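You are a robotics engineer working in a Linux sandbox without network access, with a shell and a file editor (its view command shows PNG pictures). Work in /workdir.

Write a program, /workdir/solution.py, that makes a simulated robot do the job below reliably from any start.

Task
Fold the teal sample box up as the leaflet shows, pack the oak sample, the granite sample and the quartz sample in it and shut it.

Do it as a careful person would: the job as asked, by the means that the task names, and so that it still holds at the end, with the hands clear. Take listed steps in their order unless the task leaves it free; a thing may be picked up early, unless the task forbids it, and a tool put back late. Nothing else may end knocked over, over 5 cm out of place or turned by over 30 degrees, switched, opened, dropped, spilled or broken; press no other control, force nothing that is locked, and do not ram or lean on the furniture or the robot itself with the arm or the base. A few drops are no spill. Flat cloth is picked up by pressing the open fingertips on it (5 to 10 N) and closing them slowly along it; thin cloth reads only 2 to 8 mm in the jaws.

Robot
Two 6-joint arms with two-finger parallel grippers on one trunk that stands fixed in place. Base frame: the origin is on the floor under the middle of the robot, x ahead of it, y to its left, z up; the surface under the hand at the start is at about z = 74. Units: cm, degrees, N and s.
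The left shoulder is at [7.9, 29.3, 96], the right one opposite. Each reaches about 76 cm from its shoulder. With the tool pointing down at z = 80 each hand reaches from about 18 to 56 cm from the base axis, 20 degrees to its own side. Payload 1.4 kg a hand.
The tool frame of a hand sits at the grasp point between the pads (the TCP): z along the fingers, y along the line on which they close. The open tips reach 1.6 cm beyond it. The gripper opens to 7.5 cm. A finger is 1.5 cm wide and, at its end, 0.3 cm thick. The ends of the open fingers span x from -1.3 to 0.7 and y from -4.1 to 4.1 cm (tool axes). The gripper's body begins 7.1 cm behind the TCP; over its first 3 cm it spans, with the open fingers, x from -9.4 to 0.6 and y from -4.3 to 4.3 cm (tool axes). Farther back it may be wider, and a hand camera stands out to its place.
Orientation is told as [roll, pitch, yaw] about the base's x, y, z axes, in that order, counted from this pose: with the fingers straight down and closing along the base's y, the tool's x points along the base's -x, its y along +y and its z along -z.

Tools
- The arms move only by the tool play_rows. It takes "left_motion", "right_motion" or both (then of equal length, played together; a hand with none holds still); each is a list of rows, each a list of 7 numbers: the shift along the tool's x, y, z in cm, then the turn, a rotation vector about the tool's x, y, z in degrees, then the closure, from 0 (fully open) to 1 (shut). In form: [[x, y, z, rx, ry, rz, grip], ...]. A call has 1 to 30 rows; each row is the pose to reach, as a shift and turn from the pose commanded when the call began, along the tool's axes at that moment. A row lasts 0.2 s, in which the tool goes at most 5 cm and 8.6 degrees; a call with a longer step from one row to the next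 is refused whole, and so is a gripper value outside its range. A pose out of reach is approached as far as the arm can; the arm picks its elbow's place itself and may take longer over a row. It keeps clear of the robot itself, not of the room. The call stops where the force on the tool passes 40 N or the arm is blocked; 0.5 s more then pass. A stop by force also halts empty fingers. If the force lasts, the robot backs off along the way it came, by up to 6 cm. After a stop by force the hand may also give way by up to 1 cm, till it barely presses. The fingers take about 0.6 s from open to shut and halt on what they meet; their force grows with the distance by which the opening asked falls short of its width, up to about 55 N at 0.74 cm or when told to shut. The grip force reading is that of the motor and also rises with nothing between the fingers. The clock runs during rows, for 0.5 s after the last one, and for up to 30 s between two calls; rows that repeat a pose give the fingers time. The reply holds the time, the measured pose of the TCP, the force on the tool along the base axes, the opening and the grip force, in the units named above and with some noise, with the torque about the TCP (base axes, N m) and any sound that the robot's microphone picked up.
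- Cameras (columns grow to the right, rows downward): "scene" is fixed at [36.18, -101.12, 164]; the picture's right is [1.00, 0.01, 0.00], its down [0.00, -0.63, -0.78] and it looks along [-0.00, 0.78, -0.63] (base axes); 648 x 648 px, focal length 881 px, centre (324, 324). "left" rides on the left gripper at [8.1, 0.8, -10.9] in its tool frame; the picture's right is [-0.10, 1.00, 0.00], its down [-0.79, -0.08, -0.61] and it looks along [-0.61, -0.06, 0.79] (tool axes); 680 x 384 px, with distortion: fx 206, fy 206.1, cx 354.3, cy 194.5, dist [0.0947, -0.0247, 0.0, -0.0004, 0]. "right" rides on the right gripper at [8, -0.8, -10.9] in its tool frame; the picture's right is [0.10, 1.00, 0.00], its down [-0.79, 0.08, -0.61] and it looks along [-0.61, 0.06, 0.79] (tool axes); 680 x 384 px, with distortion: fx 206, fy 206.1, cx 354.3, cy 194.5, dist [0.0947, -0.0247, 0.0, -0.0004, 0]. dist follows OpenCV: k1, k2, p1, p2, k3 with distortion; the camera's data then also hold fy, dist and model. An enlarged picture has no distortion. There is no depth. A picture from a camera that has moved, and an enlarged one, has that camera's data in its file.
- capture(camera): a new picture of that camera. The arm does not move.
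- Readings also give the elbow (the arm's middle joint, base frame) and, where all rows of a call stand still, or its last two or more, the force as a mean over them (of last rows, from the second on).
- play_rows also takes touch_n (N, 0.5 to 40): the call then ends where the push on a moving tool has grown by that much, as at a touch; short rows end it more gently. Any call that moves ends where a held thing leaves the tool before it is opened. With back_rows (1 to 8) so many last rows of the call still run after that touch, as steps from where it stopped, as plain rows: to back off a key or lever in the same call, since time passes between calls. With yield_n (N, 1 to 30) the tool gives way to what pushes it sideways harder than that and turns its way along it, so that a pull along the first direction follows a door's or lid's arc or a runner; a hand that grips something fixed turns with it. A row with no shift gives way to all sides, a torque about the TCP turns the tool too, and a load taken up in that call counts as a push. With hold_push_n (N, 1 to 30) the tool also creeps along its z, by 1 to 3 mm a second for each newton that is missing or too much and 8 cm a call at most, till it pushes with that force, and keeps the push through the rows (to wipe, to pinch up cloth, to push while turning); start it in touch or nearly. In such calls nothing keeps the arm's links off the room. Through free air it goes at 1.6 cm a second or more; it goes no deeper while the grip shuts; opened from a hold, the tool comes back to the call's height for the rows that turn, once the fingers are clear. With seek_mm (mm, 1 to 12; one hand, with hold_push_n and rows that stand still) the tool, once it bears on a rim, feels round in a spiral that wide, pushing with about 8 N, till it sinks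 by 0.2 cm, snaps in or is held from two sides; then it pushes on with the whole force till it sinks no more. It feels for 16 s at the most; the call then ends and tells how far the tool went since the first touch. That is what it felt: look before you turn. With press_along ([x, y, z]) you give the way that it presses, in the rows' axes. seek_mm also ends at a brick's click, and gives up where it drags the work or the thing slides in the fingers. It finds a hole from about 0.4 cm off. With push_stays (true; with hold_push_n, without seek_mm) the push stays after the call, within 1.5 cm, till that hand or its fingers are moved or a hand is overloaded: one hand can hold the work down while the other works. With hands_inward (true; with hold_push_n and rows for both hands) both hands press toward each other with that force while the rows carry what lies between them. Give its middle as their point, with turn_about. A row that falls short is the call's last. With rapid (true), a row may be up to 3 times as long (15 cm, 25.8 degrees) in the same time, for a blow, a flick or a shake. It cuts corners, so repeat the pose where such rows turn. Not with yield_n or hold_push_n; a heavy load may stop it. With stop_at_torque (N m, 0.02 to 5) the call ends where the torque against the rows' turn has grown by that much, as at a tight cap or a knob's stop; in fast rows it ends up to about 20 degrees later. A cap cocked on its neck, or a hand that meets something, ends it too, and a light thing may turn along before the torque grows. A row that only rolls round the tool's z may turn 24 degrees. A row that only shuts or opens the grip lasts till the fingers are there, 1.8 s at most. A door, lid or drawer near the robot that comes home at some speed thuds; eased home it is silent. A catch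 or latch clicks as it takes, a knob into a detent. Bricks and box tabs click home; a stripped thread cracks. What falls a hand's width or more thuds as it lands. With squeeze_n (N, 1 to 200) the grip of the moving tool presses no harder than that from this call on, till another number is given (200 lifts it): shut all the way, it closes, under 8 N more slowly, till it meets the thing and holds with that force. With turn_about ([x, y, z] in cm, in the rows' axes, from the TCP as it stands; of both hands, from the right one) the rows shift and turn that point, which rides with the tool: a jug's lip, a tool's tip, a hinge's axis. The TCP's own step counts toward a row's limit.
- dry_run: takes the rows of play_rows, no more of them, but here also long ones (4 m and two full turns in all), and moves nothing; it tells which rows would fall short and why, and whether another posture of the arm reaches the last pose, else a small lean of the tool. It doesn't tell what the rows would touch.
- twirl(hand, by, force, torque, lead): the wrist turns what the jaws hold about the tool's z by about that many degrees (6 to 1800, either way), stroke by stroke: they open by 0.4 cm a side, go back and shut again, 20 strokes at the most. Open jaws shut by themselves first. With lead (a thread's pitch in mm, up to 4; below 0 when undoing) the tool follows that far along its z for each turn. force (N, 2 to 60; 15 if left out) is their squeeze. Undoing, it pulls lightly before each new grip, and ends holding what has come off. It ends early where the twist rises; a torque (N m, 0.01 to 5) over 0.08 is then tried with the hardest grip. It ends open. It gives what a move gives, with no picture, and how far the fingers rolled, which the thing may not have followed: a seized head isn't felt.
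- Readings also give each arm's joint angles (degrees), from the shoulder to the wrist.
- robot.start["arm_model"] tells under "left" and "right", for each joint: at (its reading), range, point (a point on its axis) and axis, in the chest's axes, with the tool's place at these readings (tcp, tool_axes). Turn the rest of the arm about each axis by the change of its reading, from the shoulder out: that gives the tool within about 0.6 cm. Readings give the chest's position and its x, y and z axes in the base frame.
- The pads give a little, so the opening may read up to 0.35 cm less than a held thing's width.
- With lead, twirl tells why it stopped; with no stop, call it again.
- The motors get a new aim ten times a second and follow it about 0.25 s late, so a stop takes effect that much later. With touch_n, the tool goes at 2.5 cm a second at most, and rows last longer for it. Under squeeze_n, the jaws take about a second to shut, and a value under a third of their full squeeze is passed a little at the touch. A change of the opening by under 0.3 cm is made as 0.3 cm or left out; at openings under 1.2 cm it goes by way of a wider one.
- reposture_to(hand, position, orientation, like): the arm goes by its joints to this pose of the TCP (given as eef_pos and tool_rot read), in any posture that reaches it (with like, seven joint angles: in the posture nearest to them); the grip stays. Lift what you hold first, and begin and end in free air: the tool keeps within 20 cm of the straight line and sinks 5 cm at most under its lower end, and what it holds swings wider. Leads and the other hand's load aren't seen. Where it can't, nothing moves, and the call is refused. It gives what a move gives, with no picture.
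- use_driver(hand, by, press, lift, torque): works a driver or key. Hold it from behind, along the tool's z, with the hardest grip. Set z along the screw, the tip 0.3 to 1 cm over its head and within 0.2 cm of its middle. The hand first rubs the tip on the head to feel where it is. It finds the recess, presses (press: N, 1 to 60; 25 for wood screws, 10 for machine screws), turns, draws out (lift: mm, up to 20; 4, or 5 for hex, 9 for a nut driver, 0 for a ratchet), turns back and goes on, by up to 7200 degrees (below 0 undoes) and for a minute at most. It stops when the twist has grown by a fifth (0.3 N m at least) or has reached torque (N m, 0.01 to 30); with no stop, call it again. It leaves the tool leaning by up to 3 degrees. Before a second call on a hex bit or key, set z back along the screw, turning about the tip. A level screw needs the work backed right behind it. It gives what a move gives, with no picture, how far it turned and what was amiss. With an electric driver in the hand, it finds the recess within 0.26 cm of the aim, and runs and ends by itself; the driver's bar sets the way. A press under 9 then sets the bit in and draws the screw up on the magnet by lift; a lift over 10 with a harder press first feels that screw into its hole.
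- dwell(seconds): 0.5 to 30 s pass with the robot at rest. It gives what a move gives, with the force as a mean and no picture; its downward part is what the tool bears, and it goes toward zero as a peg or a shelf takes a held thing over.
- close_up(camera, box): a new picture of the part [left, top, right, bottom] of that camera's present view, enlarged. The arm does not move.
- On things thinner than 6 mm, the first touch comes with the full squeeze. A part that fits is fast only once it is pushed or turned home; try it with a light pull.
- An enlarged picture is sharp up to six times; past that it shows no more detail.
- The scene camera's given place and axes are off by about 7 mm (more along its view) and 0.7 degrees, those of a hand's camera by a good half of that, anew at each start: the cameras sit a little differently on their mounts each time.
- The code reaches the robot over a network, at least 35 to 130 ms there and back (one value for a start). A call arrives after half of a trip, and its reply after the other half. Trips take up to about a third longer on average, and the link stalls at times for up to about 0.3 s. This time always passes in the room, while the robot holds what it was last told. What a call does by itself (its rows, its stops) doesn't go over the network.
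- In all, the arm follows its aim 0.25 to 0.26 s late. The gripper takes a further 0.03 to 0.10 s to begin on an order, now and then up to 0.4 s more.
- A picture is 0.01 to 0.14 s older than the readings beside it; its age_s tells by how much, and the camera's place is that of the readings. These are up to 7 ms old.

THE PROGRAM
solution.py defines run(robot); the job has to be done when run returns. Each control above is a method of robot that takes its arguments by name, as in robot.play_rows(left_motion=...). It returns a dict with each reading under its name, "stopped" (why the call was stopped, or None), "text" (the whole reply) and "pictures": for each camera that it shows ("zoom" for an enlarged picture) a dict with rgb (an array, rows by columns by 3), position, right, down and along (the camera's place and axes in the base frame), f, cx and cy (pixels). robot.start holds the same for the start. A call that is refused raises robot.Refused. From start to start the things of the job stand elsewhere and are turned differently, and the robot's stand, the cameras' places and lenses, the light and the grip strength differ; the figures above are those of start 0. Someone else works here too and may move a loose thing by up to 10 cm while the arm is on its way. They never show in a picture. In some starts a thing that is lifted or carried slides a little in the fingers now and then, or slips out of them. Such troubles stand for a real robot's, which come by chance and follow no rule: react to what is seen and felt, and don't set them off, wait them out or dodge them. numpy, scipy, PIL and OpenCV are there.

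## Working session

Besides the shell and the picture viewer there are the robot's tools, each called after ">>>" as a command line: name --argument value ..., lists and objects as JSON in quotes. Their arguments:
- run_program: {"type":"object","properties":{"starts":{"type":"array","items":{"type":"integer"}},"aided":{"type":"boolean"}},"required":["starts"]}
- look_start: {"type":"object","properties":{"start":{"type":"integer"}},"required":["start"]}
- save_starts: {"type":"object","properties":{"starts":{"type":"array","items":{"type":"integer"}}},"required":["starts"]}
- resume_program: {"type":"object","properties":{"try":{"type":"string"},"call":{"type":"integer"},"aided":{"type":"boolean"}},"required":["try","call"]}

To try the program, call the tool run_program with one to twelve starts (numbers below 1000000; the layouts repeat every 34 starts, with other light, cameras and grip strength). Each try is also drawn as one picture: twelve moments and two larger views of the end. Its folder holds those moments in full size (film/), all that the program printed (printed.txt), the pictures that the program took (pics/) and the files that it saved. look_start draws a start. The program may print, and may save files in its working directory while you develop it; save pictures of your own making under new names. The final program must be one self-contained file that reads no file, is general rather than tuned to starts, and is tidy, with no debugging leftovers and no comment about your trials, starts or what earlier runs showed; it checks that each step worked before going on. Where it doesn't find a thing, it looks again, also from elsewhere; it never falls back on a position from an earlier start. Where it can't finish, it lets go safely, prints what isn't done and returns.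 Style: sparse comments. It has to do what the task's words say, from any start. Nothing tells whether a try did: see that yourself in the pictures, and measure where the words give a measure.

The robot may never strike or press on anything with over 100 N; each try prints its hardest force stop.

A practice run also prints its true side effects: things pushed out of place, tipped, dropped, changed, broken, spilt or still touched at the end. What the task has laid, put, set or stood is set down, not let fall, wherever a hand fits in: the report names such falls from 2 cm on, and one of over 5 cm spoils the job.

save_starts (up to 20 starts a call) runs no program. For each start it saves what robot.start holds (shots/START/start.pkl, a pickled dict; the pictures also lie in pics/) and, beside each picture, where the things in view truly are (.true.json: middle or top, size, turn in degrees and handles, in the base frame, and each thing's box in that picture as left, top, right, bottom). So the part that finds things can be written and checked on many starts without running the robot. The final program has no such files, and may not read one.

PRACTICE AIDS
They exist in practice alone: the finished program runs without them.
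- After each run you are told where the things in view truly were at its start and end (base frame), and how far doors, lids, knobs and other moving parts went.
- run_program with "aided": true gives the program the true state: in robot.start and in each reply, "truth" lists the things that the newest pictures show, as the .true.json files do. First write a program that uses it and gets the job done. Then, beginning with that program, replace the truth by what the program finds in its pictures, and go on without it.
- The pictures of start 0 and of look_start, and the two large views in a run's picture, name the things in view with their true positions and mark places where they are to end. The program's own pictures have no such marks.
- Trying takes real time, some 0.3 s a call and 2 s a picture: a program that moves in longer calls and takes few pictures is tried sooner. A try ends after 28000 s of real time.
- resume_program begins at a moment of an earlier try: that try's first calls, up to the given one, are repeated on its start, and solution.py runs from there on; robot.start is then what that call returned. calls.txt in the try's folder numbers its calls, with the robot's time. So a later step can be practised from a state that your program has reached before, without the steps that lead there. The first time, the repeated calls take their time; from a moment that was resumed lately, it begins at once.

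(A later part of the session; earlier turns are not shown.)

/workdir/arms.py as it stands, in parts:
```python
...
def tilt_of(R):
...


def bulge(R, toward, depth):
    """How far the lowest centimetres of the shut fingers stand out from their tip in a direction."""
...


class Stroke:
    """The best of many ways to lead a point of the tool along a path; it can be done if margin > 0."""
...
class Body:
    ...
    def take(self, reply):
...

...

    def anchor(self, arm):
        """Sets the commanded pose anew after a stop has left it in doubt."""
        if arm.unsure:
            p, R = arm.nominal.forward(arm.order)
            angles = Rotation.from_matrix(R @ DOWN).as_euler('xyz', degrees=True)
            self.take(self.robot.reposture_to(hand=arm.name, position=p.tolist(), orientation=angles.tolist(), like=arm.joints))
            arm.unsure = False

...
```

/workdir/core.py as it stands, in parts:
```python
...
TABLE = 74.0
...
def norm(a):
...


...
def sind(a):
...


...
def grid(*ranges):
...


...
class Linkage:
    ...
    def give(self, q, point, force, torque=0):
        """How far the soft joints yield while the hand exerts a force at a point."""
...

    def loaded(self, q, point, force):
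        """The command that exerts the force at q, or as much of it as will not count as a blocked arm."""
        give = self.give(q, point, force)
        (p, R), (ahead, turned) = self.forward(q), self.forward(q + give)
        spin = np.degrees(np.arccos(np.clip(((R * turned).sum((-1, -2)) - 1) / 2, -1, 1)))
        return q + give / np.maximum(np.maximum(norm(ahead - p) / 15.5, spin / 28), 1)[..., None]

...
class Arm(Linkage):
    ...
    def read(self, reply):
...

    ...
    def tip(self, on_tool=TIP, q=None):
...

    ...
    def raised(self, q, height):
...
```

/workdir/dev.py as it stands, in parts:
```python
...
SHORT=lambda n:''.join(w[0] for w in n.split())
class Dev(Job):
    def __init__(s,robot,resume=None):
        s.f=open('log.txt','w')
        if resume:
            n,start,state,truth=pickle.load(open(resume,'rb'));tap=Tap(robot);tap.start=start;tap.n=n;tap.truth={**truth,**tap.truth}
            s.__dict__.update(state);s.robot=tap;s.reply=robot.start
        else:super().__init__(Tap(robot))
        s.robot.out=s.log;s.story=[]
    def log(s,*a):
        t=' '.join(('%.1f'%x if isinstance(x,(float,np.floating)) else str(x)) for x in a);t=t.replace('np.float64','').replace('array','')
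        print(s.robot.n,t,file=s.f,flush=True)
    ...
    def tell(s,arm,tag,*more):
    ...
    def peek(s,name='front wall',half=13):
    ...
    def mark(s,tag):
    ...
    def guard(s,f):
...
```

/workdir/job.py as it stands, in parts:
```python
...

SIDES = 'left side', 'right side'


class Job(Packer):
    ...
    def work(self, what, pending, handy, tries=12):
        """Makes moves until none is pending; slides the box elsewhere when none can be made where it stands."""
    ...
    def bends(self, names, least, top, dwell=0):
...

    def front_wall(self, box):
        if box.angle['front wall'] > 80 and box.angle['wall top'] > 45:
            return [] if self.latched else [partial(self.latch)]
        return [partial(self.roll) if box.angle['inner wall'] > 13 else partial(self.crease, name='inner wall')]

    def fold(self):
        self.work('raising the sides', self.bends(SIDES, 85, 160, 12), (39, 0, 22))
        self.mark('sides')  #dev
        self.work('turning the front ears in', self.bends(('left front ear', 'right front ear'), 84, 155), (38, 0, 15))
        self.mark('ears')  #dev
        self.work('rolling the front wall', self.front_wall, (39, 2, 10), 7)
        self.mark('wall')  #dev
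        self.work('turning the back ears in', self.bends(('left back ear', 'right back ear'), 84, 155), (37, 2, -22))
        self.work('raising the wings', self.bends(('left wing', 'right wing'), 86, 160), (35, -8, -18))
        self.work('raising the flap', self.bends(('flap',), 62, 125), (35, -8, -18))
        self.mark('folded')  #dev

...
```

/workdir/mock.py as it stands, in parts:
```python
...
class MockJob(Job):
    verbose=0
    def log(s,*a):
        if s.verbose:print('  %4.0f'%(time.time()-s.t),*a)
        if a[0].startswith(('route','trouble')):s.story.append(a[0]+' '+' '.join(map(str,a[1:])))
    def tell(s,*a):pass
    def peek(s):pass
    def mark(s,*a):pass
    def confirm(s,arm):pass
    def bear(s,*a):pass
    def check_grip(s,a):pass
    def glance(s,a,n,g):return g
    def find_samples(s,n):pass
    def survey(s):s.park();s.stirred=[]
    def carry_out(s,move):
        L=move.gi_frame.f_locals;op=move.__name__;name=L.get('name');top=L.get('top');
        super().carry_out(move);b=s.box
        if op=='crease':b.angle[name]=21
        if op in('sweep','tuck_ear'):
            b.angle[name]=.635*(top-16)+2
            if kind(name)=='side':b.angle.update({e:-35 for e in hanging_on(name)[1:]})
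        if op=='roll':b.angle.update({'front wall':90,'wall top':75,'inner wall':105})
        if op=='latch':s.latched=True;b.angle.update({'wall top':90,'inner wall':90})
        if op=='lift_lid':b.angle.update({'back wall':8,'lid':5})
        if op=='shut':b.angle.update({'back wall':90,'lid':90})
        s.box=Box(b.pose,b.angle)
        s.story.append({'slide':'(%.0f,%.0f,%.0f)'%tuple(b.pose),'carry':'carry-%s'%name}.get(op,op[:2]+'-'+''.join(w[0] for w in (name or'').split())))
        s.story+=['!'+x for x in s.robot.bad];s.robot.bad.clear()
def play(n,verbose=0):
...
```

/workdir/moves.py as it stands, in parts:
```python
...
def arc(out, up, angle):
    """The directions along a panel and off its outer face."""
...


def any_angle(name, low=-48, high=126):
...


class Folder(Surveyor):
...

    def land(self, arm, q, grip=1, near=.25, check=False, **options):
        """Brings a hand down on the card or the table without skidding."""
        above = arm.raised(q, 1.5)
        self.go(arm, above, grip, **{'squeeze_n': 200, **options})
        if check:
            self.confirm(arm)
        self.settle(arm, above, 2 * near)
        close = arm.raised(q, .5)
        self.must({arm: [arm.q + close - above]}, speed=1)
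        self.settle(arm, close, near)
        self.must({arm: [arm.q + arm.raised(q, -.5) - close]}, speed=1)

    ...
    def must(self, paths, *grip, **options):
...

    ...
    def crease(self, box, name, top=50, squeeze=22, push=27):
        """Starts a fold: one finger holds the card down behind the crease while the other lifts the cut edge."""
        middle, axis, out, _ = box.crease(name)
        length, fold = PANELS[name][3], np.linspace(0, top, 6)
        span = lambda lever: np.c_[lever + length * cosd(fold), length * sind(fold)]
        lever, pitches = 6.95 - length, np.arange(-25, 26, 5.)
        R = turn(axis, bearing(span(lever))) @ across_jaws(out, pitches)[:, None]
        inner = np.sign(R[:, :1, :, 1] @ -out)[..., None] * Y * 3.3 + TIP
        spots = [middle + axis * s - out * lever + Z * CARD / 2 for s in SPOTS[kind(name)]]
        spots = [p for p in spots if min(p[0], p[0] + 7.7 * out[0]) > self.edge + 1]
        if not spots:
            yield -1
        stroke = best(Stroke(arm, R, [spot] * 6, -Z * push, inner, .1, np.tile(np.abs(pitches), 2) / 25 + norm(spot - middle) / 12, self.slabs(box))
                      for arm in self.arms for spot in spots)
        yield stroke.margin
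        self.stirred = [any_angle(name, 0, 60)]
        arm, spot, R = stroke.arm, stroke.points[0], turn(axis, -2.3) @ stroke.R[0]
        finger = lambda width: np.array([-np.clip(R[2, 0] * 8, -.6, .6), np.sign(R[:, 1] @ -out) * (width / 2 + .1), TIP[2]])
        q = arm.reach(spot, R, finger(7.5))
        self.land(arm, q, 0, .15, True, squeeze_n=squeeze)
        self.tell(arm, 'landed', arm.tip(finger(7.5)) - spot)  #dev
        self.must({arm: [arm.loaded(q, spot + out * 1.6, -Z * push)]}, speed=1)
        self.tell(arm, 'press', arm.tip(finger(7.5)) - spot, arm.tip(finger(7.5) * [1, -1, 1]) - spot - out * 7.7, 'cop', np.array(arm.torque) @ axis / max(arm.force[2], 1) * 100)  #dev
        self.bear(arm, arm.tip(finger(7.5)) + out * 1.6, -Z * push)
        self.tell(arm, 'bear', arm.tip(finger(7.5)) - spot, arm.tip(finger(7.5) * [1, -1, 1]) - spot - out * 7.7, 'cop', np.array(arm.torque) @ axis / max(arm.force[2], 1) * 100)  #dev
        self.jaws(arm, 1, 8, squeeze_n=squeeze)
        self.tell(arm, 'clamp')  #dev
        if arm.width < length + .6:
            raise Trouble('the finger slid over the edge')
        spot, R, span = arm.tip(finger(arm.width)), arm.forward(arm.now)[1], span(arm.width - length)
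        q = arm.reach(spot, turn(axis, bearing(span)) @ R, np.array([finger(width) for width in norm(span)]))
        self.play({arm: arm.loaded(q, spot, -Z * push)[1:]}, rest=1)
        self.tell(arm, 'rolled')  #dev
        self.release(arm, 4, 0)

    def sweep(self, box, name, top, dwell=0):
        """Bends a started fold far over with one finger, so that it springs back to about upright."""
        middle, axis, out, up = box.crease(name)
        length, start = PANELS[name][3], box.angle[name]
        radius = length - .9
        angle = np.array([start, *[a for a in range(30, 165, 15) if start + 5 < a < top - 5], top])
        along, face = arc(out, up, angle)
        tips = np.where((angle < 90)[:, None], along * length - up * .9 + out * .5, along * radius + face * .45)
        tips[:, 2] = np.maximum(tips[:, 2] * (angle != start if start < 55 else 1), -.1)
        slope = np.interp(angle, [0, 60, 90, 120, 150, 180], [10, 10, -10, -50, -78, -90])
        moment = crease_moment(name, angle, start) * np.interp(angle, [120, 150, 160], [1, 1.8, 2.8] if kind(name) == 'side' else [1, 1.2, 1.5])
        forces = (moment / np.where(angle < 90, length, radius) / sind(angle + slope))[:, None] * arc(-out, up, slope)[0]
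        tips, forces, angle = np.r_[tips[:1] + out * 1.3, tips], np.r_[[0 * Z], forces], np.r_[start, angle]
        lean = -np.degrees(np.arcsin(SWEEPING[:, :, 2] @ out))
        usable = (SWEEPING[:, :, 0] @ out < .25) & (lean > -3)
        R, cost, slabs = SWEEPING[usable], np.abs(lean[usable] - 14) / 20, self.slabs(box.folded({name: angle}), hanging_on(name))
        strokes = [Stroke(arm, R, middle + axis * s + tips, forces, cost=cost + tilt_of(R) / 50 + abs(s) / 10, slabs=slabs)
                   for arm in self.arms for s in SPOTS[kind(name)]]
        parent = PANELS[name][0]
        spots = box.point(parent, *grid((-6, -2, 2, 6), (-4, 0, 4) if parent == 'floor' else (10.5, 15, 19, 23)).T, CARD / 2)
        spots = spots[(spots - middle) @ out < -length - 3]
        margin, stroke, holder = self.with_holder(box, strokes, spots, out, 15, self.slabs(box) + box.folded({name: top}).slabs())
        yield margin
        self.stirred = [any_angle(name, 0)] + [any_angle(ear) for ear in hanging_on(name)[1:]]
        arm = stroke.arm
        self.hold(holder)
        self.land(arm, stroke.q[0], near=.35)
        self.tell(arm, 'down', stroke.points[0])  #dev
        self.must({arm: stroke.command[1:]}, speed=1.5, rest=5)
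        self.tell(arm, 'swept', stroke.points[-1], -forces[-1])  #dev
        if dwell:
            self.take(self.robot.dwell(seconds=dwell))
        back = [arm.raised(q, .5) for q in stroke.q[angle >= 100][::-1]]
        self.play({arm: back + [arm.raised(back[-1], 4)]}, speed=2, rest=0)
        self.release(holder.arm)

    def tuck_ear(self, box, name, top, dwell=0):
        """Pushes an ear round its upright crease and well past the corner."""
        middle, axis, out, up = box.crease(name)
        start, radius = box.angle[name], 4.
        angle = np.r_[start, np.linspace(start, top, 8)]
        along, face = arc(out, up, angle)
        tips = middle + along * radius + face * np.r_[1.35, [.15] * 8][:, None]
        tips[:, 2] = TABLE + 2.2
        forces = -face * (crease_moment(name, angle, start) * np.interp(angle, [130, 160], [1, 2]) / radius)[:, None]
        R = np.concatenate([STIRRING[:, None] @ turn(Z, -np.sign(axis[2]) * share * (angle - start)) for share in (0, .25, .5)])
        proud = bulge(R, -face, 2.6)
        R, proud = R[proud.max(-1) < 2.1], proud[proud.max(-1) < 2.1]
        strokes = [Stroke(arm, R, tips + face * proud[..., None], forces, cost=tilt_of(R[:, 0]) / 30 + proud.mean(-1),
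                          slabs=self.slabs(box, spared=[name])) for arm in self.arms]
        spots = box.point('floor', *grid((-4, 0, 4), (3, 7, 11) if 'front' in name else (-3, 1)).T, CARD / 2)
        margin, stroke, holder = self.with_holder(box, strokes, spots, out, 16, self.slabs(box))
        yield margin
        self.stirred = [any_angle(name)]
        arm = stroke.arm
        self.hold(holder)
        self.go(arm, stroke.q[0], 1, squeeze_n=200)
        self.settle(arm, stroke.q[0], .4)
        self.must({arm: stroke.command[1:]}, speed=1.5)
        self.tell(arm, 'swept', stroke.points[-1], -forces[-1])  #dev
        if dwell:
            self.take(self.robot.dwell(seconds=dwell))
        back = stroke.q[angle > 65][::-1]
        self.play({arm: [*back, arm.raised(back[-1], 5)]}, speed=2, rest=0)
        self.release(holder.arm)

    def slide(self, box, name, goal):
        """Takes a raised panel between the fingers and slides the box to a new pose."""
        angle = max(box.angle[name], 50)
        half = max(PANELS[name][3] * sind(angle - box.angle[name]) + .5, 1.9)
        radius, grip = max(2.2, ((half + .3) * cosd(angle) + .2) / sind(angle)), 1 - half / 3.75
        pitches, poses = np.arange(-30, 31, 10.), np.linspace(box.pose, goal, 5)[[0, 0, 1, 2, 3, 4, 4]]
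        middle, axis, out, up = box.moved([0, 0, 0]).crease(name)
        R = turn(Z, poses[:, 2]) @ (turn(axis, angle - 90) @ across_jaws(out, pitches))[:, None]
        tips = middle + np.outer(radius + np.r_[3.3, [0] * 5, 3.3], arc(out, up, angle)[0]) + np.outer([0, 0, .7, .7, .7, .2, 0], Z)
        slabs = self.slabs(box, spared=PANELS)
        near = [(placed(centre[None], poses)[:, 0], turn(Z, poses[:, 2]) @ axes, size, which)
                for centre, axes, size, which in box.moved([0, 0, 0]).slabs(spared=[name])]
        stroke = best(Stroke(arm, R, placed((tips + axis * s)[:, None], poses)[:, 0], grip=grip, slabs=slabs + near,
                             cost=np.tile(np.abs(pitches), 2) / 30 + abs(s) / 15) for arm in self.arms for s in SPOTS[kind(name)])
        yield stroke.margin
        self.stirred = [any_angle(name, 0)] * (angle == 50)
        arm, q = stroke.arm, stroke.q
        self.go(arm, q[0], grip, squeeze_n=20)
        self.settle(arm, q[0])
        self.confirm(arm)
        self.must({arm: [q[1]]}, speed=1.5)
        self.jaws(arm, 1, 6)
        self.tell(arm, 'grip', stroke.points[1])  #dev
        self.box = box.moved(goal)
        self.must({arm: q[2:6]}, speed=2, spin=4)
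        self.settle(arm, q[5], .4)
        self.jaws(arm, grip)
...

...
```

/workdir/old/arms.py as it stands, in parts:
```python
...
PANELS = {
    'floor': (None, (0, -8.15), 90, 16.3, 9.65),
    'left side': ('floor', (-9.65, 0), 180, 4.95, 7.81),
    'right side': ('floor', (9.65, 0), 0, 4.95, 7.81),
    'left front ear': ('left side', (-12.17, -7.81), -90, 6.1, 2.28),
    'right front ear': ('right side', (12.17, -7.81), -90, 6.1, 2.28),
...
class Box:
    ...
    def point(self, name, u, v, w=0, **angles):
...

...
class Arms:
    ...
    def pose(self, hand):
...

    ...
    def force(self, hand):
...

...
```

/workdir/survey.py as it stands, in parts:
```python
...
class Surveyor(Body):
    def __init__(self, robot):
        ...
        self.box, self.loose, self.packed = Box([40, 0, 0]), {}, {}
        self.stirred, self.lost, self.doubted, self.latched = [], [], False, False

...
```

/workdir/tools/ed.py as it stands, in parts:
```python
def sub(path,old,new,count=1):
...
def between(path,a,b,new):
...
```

```bash
cd /workdir; python - <<'E'
import sys;sys.path.insert(0,'tools')
from ed import *
sub('core.py',"norm(ahead - p) / 15.5, spin / 28","norm(ahead - p) / 13.5, spin / 28")
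between('arms.py','    def bear(','    def anchor(','''    def bear(self, arm, point, force):
        """Corrects the command until the hand is felt to exert the force at the point."""
        for _ in range(4):
            error = arm.loaded(arm.now, point, force) - arm.now - arm.give(arm.now, arm.tip(0 * Z), -arm.force, -100 * arm.torque)
            twist = 100 * arm.torque + np.cross(arm.tip(0 * Z) - point, arm.force)
            if norm(twist[:2]) > 20 or norm((arm.force + force)[:2]) > 2:
                self.play({arm: [arm.q + np.clip(error, -4, 4)]})

''')
# crease
sub('moves.py',"        lever, pitches = 6.95 - length, np.arange(-25, 26, 5.)\n","        lever, pitches = 6.95 - length, np.arange(-25, 26, 5.)\n        forces = -Z * push - np.outer([7, 7, 6, 4, 2, 0], out)\n")
sub('moves.py',"[spot] * 6, -Z * push, inner","[spot] * 6, forces, inner")
sub('moves.py',"spot + out * 1.6, -Z * push)]}","spot + out * 1.6, forces[0] * Z)]}")
sub('moves.py',"arm.tip(finger(7.5)) + out * 1.6, -Z * push)","arm.tip(finger(7.5)) + out * 1.6, forces[0])")
sub('moves.py',"arm.loaded(q, spot, -Z * push)[1:]","arm.loaded(q, spot, forces)[1:]")
s=open('moves.py').read().replace("np.array(arm.torque) @ axis / max(arm.force[2], 1) * 100","(100*arm.torque+np.cross(Z*1.6,arm.force)) @ axis / max(arm.force[2], 1)");open('moves.py','w').write(s)
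sub('moves.py',"self.tell(arm, 'clamp')","self.tell(arm, 'clamp', self.reply[arm.name + '_grasp_force'])")
# sweep
between('moves.py',"        radius = length - .9\n","        slope = np.interp",'''        angle = np.array([start, *[a for a in range(30, 165, 15) if start + 5 < a < top - 5], top])
        (along, face), overlap = arc(out, up, angle), np.interp(angle, [45, 90, 120, 150], [.9, 1.6, 1.6, 1])
        radius = length - overlap
        tips = np.where((angle < 90)[:, None], along * length - np.outer(overlap, up) + out * .5, along * radius[:, None] + face * .45)
        tips[:, 2] = np.maximum(tips[:, 2] * (angle != start if start < 55 else 1), -.1)
''')
sub('moves.py',"spots, out, 15,","spots, out, 19,")
sub('moves.py',"""        self.land(arm, stroke.q[0], near=.35)
        self.tell(arm, 'down', stroke.points[0])""","""        self.land(arm, stroke.q[0], near=.35, sink=.2)
        self.tell(arm, 'down', stroke.points[0])""")
sub('moves.py',"near=.25, check=False,","near=.25, sink=.5, check=False,")
sub('moves.py',"arm.raised(q, -.5) - close","arm.raised(q, -sink) - close")
sub('moves.py',"self.land(arm, q, 0, .15, True, squeeze_n","self.land(arm, q, 0, .15, check=True, squeeze_n")
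sub('moves.py',"self.land(arm, stroke.q[0], near=.35)","self.land(arm, stroke.q[0], near=.35, sink=.2)")
# ear
sub('moves.py',"tips[:, 2] = TABLE + 2.2","tips[:, 2] = TABLE + 1.6")
between('moves.py',"        proud = bulge(R, -face, 2.6)","        spots = box.point('floor', *grid((-4, 0, 4), (3, 7",'''        proud = bulge(R, -face, 3.2)
        # A push high up would tip the side inward and wedge the ear against the floor.
        high = (proud - bulge(R, -face, .3))[:, (angle > -12) & (angle < 55)].max(-1, initial=0)
        R, proud, high = (a[(proud.max(-1) < 2.3) & (high < .3)] for a in (R, proud, high))
        strokes = [Stroke(arm, R, tips + face * proud[..., None], forces, cost=tilt_of(R[:, 0]) / 40 + proud.mean(-1) + 3 * high,
                          slabs=self.slabs(box, spared=[name])) for arm in self.arms]
''')
sub('moves.py',"""        self.must({arm: stroke.command[1:]}, speed=1.5)
        self.tell(arm, 'swept', stroke.points[-1], -forces[-1])  #dev
        if dwell:
            self.take(self.robot.dwell(seconds=dwell))
        back = stroke.q[angle > 65]""","""        for i in range(1, len(angle) * self.slow):  #dev
            self.must({arm: stroke.command[i:i + 1]}, speed=1.5); self.tell(arm, 'at %d' % angle[i], stroke.points[i]); self.peek(name, 7)  #dev
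        self.must({arm: stroke.command[1 + self.slow * (len(angle) - 2):]}, speed=1.5)
        self.tell(arm, 'swept', stroke.points[-1], -forces[-1])  #dev
        if dwell:
            self.take(self.robot.dwell(seconds=dwell))
        back = stroke.q[angle > 65]""")
# slide / square
between('moves.py',"    def slide(","        radius, grip",'''    def slide(self, box, name, goal=None, angle=None):
        """Takes a raised panel between the fingers, which sets it to their angle, and slides the box to a new pose."""
        lift, goal = (0, box.pose) if goal is None else (.7, goal)
        angle = angle or max(box.angle[name], 50)
        half = max(PANELS[name][3] * sind(abs(angle - box.angle[name])) + .5, 1.9)
''')
sub('moves.py',"np.outer([0, 0, .7, .7, .7, .2, 0], Z)","np.outer([0, 0, 1, 1, 1, .3, 0], Z * lift)")
sub('moves.py',"self.stirred = [any_angle(name, 0)] * (angle == 50)","self.stirred = [any_angle(name, 0)]")
between('job.py','    def front_wall(','    def fold(','''    def front_wall(self, box):
        if box.angle['front wall'] > 80 and box.angle['wall top'] > 45:
            return [] if self.latched else [partial(self.latch)]
        if box.angle['inner wall'] < STARTED:
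            return [partial(self.crease, name='inner wall')]
        leaning = [name for name in SIDES if box.angle[name] < 89.5 and name not in self.squared]
        return [partial(self.square, name=name) for name in leaning] or [partial(self.roll)]

    def square(self, box, name):
        """Sets a side upright, so that its ear lies low enough for the front wall to roll over it."""
        move = self.slide(box, name, angle=93)
        yield next(move)
        next(move, None)
        self.squared.add(name)

''')
s=open('job.py').read().replace("> 13","> STARTED").replace("SIDES = 'left side', 'right side'\n","SIDES = 'left side', 'right side'\nSTARTED = 15\n").replace("SIDES, 85, 160, 12","SIDES, 88.5, 160, 3");open('job.py','w').write(s)
sub('survey.py',"        self.stirred, self.lost,","        self.squared = set()\n        self.stirred, self.lost,")
sub('dev.py',"class Dev(Job):\n","class Dev(Job):\n    slow=0\n")
sub('dev.py',"s.__dict__.update(state);","s.squared=set();s.__dict__.update(state);")
sub('mock.py',"    verbose=0\n","    verbose=0;slow=0\n")
sub('mock.py',"def peek(s)","def peek(s,*a)")
sub('mock.py',"        if op=='roll'","        if op=='square':b.angle[name]=91\n        if op=='tuck_ear' and 'front' in name:b.angle[PANELS[name][0]]=86\n        if op=='roll'")
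E
sh tools/mockall.sh | sed -E 's/ (cr|sw|tu|carry|sq)-[a-z]+//g' | tr '\n' ';' | cut -c1-3000
cat > solution.py <<'E'
import sys;sys.path.insert(0,'/workdir')
from dev import *
def run(robot):
    j=Dev(robot,'/workdir/runs/064_start25/sides.pkl');j.slow=1
    def f():
        j.work('turning the front ears in', j.bends(('left front ear', 'right front ear'), 84, 155), (38, 0, 15),3)
        j.mark('ears')
        j.work('rolling the front wall', j.front_wall, (39, 2, 10), 6)
        j.mark('wall')
    j.guard(f)
E
```

```text
0 ok 20s (38,0,8) ro- la- (32,-7,-22) li- sh-;1 ok 10s route gap 0.3  ro- la- (37,2,-22) (36,2,-14) li- sh-;2 ok 8s (39,0,22) (38,0,8) ro- la- (37,2,-22) li- sh-;3 ok 7s (38,0,172) ro- la- (37,-2,202) li- sh-;4 ok 7s (38,0,8) ro- la- (37,2,-22) li- sh-;5 ok 7s (38,0,8) ro- la- (37,5,-22) (38,-2,-5) li- sh-;6 ok 7s (38,0,172) ro- la- (37,-2,202) li- sh-;7 ok 8s (39,0,22) (38,0,8) ro- la- (37,2,-22) li- sh-;8 ok 8s (38,0,8) ro- la- (37,2,-22) li- sh-;9 ok 7s (38,0,15) ro- la- (37,2,-22) li- sh-;10 FAILED no place was found to work on the box 8s (39,0,158) (38,0,172) ro- la- (37,-2,202);11 ok 8s (39,0,-202) (38,0,-188) ro- la- (37,-2,-158) li- sh-;12 ok 7s (38,0,8) ro- la- (37,2,-22) li- sh-;13 ok 6s (38,0,8) ro- la- (37,2,-22) li- sh-;14 ok 6s (38,0,8) ro- la- (37,2,-22) li- sh-;15 ok 7s (39,0,22) (38,0,8) (39,5,10) ro- la- (37,2,-22) li- sh-;16 ok 6s ro- la- (35,-8,-10) li- sh-;17 ok 62s (33,0,166) (32,3,172) (36,6,165) ro- la- (31,1,180) (36,-2,157) (34,8,183) li- sh-;18 FAILED no place was found to work on the box 8s (39,0,22) (38,0,8) ro- la- (37,2,-22);19 ok 7s (39,0,158) (38,0,172) ro- la- (37,-2,202) li- sh-;20 FAILED no place was found to work on the box 5s (40,0,15) ro- la- (37,2,-22) (35,-8,-33);21 ok 8s (38,0,8) ro- la- (37,2,-22) li- sh-;22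 ok 10s ro- la- (37,2,-22) (36,2,-14) li- sh-;23 ok 8s (39,0,22) (40,0,37) (38,0,8) ro- la- (37,2,-22) li- sh-;24 ok 8s (38,0,-195) ro- la- (37,-2,-158) li- sh-;25 ok 9s (38,0,165) (38,0,172) ro- la- (37,-2,202) li- sh-;26 ok 8s (38,0,-195) ro- la- (37,-2,-158) li- sh-;27 ok 8s (39,0,22) (38,0,8) ro- la- (37,2,-22) li- sh-;28 ok 9s (39,0,158) (38,0,172) ro- la- (37,-2,202) li- sh-;29 ok 8s (38,0,15) ro- la- (37,2,-22) li- sh-;30 FAILED no place was found to work on the box 9s (39,0,22) (38,0,8) ro- la- (37,2,-22);31 ok 15s (38,0,15) ro- la- (34,2,-14) li- sh-;32 ok 10s !left slack -5 trunk 11.8 !left slack -5 trunk 11.8 (39,0,158) (38,0,172) ro- la- (37,-2,202) li- sh-;33 ok 8s (38,0,15) ro- la- (37,2,-22) li- sh-;
```

>>> resume_program --try "064_start25" --call 145 --aided true

```text
start 25: the program ran to its end; ended at 396 s after 112 calls; force stops 0; side effects: none; picture: runs/065_start25/film.png
truly, at the start (base frame, cm): teal sample box middle [43.9, -6.8, 74.1], turned 176.0 degrees; oak sample middle [32.9, 24.1, 75.0], turned -172.0 degrees; teal sample box inside top [43.9, -6.9, 74.3], turned 176.0 degrees; granite sample middle [25.8, -47.2, 75.0], turned 180.0 degrees; quartz sample middle [39.5, -45.6, 75.0], turned -164.0 degrees; teal sample box right lid wing middle [31.5, -27.1, 74.1], turned to 0.0 degrees (shut 90.0, open 0.0); teal sample box lid flap middle [42.0, -37.1, 74.1], turned to 0.0 degrees (shut 90.0, open 0.0); teal sample box lid middle [42.6, -27.4, 74.1], turned to 0.0 degrees (shut 90.0, open 0.0); teal sample box right back ear middle [31.2, -16.5, 74.1], turned to 0.0 degrees (shut 90.0, open 0.0); teal sample box back wall middle [43.3, -17.4, 74.1], turned to -0.0 degrees (shut 90.0, open 0.0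); teal sample box left lid wing middle [53.6, -28.5, 74.1], turned to 0.0 degrees (shut 90.0, open 0.0); teal sample box right side middle [31.8, -6.0, 74.1], turned to 0.0 degrees (shut 90.0, open 0.0); teal sample box inner wall middle [45.0, 9.4, 74.1], turned to 0.0 degrees (shut 90.0, open 0.0); teal sample box right front ear middle [32.6, 4.7, 74.1], turned to -0.0 degrees (shut 90.0, open 0.0); teal sample box wall top middle [44.8, 6.6, 74.1], turned to -0.0 degrees (shut 90.0, open 0.0); teal sample box left back ear middle [55.3, -18.1, 74.1], turned to 0.0 degrees (shut 90.0, open 0.0)
truly, at the end (base frame, cm): teal sample box middle [36.7, -1.0, 74.2], turned 173.0 degrees; oak sample middle [32.9, 47.2, 75.0], turned -178.0 degrees; teal sample box inside top [36.7, -1.1, 74.3], turned 173.0 degrees; granite sample middle [25.8, -47.2, 75.0], turned 180.0 degrees; quartz sample middle [39.5, -45.6, 75.0], turned -164.0 degrees; teal sample box lid flap middle [32.9, -31.1, 74.2], turned to 0.0 degrees (shut 90.0, open 0.0); teal sample box lid middle [34.1, -21.5, 74.1], turned to 0.0 degrees (shut 90.0, open 0.0); teal sample box right lid wing middle [23.1, -20.4, 74.2], turned to 0.0 degrees (shut 90.0, open 0.0); teal sample box left lid wing middle [45.1, -23.2, 74.2], turned to 0.0 degrees (shut 90.0, open 0.0); teal sample box inner wall middle [38.8, 15.1, 74.3], turned to 1.2 degrees (shut 90.0, open 0.0); teal sample box back wall middle [35.4, -11.5, 74.1], turned to -0.0 degrees (shut 90.0, open 0.0); teal sample box wall top middle [38.4, 12.4, 74.2], turned to 1.1 degrees (shut 90.0, open 0.0); teal sample box right front ear middle [30.7, 7.4, 76.9], turned to 94.8 degrees (shut 90.0, open 0.0); teal sample box right back ear middle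 [23.7, -9.2, 76.3], turned to -44.4 degrees (shut 90.0, open 0.0); teal sample box left back ear middle [45.8, -12.6, 76.6], turned to -17.8 degrees (shut 90.0, open 0.0); teal sample box front wall middle [38.1, 9.6, 74.1], turned to -0.0 degrees (shut 90.0, open 0.0)
truly, parts that move: teal sample box right lid wing turns from 90 (shut) to 0 (open) degrees: 0 at the start, 0 to 0 on the way, 0 at the end; teal sample box lid flap turns from 90 (shut) to 0 (open) degrees: 0 at the start, 0 to 0 on the way, 0 at the end; teal sample box lid turns from 90 (shut) to 0 (open) degrees: 0 at the start, -0.1 to 0 on the way, 0 at the end; teal sample box right back ear turns from 90 (shut) to 0 (open) degrees: 0 at the start, -78.9 to 0 on the way, -44.4 at the end; teal sample box back wall turns from 90 (shut) to 0 (open) degrees: -0 at the start, -0 to 1.6 on the way, -0 at the end; teal sample box left lid wing turns from 90 (shut) to 0 (open) degrees: 0 at the start, 0 to 0 on the way, 0 at the end; teal sample box right side turns from 90 (shut) to 0 (open) degrees: 0 at the start, 0 to 161.4 on the way, 83 at the end; teal sample box inner wall turns from 90 (shut) to 0 (open) degrees: 0 at the start, 0 to 2.1 on the way, 1.2 at the end
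tu-rfe=4 tu-rfe=95 ca-o (37,-0,173) FAILED: turning the front ears in
```

```bash
cd /workdir; grep -v "samples" runs/065_start25/log.txt | sed -E 's/(lfe|lbe|rbe) -?[0-9]+(\([0-9.]+\))? ?//g' | cut -c1-150
```

```text
145 turning the front ears in [('tuck_ear', 'left front ear'), ('tuck_ear', 'right front ear')] [-1.   2.2]
145 > tuck_ear right front ear
148 confirm 0.93 [-0.1  0.1  0. ]
152     hold r tip [ 39.3 -13.1  74.1] rpy [12. -8. -1.] F [ 0.1 -0.2 13.6] w 0.00 [ 39.3 -12.9  74.3]
155     at -45 l tip [30.5  3.5 75.8] rpy [ -6. -10.  61.] F [-0.3 -0.5  0.3] w 0.00 [30.7  3.7 75.8]
156        TRUE [ 43.7  -6.8 176. ] ls 90 rs 96 rfe -45 
157     at -17 l tip [32.5  5.6 75.7] rpy [ -6. -10.  61.] F [ 0.2 -1.   0.1] w 0.00 [32.5  5.8 75.8]
158        TRUE [ 43.7  -6.8 176. ] ls 90 rs 96 rfe -18 
159     at 11 l tip [35.6  6.1 75.9] rpy [ -7. -10.  61.] F [-1.6  0.7  0.2] w 0.00 [35.4  6.3 75.7]
160        TRUE [ 43.7  -6.8 176. ] ls 90 rs 96 rfe 13 
161     at 40 l tip [36.5  5.7 75.8] rpy [ -5. -10.  60.] F [-2.9  1.7  0.1] w 0.00 [37.3  5.6 75.7]
162        TRUE [ 43.7  -6.8 176. ] ls 90 rs 96 rfe 25 
163     at 68 l tip [36.6  5.5 75.8] rpy [ -2. -10.  59.] F [-4.1  4.1  1.9] w 0.00 [38.5  4.6 75.7]
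164        TRUE [ 43.7  -6.8 176. ] ls 90 rs 100 rfe 25 fw -3
165     at 97 l tip [36.4  5.1 75.6] rpy [  1. -11.  58.] F [-4.   5.9  2.9] w 0.00 [39.2  3.  75.6]
166        TRUE [ 43.7  -6.8 176. ] ls 90 rs 104 rfe 25 fw -5 wt 3
167     at 126 l tip [35.7  3.8 75.5] rpy [  3. -11.  57.] F [-4.   7.   3.4] w 0.00 [39.2  1.  75.5]
168        TRUE [ 43.7  -6.9 176. ] ls 90 rs 107 rfe 25 fw -7 wt 3 iw 2
169     at 155 l tip [33.5  0.7 75.3] rpy [ 4. -8. 56.] F [-2.7  3.4  2.1] w 0.00 [38.5 -0.7 75.4]
170        TRUE [ 43.7  -6.9 175. ] ls 90 rs 103 rfe 25 fw -5
171     swept l tip [33.5  0.7 75.3] rpy [ 4. -8. 56.] F [-3.4  3.6  1.9] w 0.00 [38.5 -0.7 75.4] [ 5.1  2.  -0.6]
181   seen 0.91 [ 45.1  -7.8 165.7] ls 90(1.0) rs 98(1.0) rfe 4(1.0) wt 3(0.8) TRUE [ 45.1  -8.3 166. ] ls 89 rs 97 rfe 5 
181 turning the front ears in [('tuck_ear', 'left front ear'), ('tuck_ear', 'right front ear')] [-1.   2.4]
181 > tuck_ear right front ear
184 confirm 0.88 [-0.1  0.2  0. ]
188     hold r tip [40.6 -9.8 74. ] rpy [15. -0.  0.] F [ 0.6  0.1 15.4] w 0.00 [40.5 -9.7 74.3]
191     at 3 l tip [38.9  6.1 75.8] rpy [-3. 11. 75.] F [-1.4  0.8  0.4] w 0.00 [38.9  6.  75.6]
192        TRUE [ 45.1  -8.3 166. ] ls 89 rs 97 rfe 5 
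193     at 25 l tip [39.6  5.7 75.8] rpy [-4. 10. 64.] F [-3.2  1.6  0.8] w 0.00 [40.2  5.5 75.6]
194        TRUE [ 45.1  -8.3 166. ] ls 89 rs 97 rfe 15 
195     at 47 l tip [39.5  5.6 75.7] rpy [-3. 10. 54.] F [-3.7  4.   2.5] w 0.00 [41.2  4.5 75.6]
196        TRUE [ 45.1  -8.3 166. ] ls 89 rs 99 rfe 16 
197     at 68 l tip [40.2  5.1 75.9] rpy [-4. 10. 44.] F [-4.4  6.2  3. ] w 0.00 [41.9  3.3 75.6]
198        TRUE [ 45.1  -8.4 166. ] ls 89 rs 100 rfe 26 fw -3 wt 2
199     at 90 l tip [41.5  2.  76.4] rpy [-10.   6.  31.] F [-2.   2.9  1.3] w 0.00 [42.   1.8 75.6]
200        TRUE [ 45.1  -8.4 165. ] ls 89 rs 92 rfe 86 
201     at 111 l tip [41.6  1.2 76. ] rpy [-11.   5.  22.] F [-0.9  5.2  1.1] w 0.00 [41.7  0.4 75.6]
202        TRUE [ 45.1  -8.4 165. ] ls 89 rs 92 rfe 94 
203     at 133 l tip [41.6  1.1 76. ] rpy [-10.   1.  12.] F [1.5 6.2 1.6] w 0.00 [41.  -0.7 75.5]
204        TRUE [ 45.1  -8.4 166. ] ls 89 rs 92 rfe 94 
205     at 155 l tip [37.4 -2.  76.1] rpy [-12.   4.  -1.] F [0.7 0.8 0.4] w 0.00 [39.9 -1.6 75.5]
206        TRUE [ 45.   -8.5 166. ] ls 89 rs 83 rfe 172 
207     swept l tip [37.4 -2.1 76.1] rpy [-12.   4.  -1.] F [0.1 0.7 0.5] w 0.00 [39.9 -1.6 75.5] [ 5.4  1.  -0.7]
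217   seen 0.91 [ 45.   -7.9 165.9] ls 90(1.0) rs 85(1.0) rfe 95(0.9) wt 4(0.9) TRUE [ 45.   -8.5 166. ] ls 89 rs 83 rfe 95 
217 turning the front ears in [('tuck_ear', 'left front ear')] [-1]
217 station 1.5 [ 36.5   0.  172.5] 6
217 bring [ 36.5   0.  172.5] left side ['oak']
217 > carry oak
220 glance 1.47 oak [32.8 24.8  6.5] [0.3 0.2 1.6] [32.9, 24.1, 75.0]
222     grip l tip [33.  25.  74.6] rpy [0. 0. 5.] F [0.2 0.3 1.8] w 4.56 [33.1 25.  74.7]
227     put l tip [33.1 48.1 74.6] rpy [0. 0. 0.] F [0.2 0.5 7.2] w 4.56 [33.  48.  74.9]
232 glance 1.47 oak [32.8 48.1 -0.9] [0.2 0.1 0.9] [32.9, 47.2, 75.0]
238   seen 0.90 [ 45.   -8.  165.9] ls 90(0.9) rs 85(1.0) rfe 95(0.9) wt 5(0.9) TRUE [ 45.   -8.5 166. ] ls 89 rs 83 rfe 95 
238 aside oak [32.8 48.1 -0.9]
238 bring [ 36.5   0.  172.5] left side []
238 > slide left side
242 confirm 0.88 [0.1 0.2 0.2]
244     grip r tip [ 52.9 -16.2  76.7] rpy [-1. -0. 76.] F [-0.9 -0.3  0.7] w 0.27 [ 52.9 -16.2  76.3]
257   seen 0.88 [ 36.7  -0.4 172.7] ls 91(1.0) rs 84(0.8) rfe 94(0.9) wt 4(0.9) TRUE [ 36.7  -1.  173. ] ls 90 rs 83 rfe 95 
```

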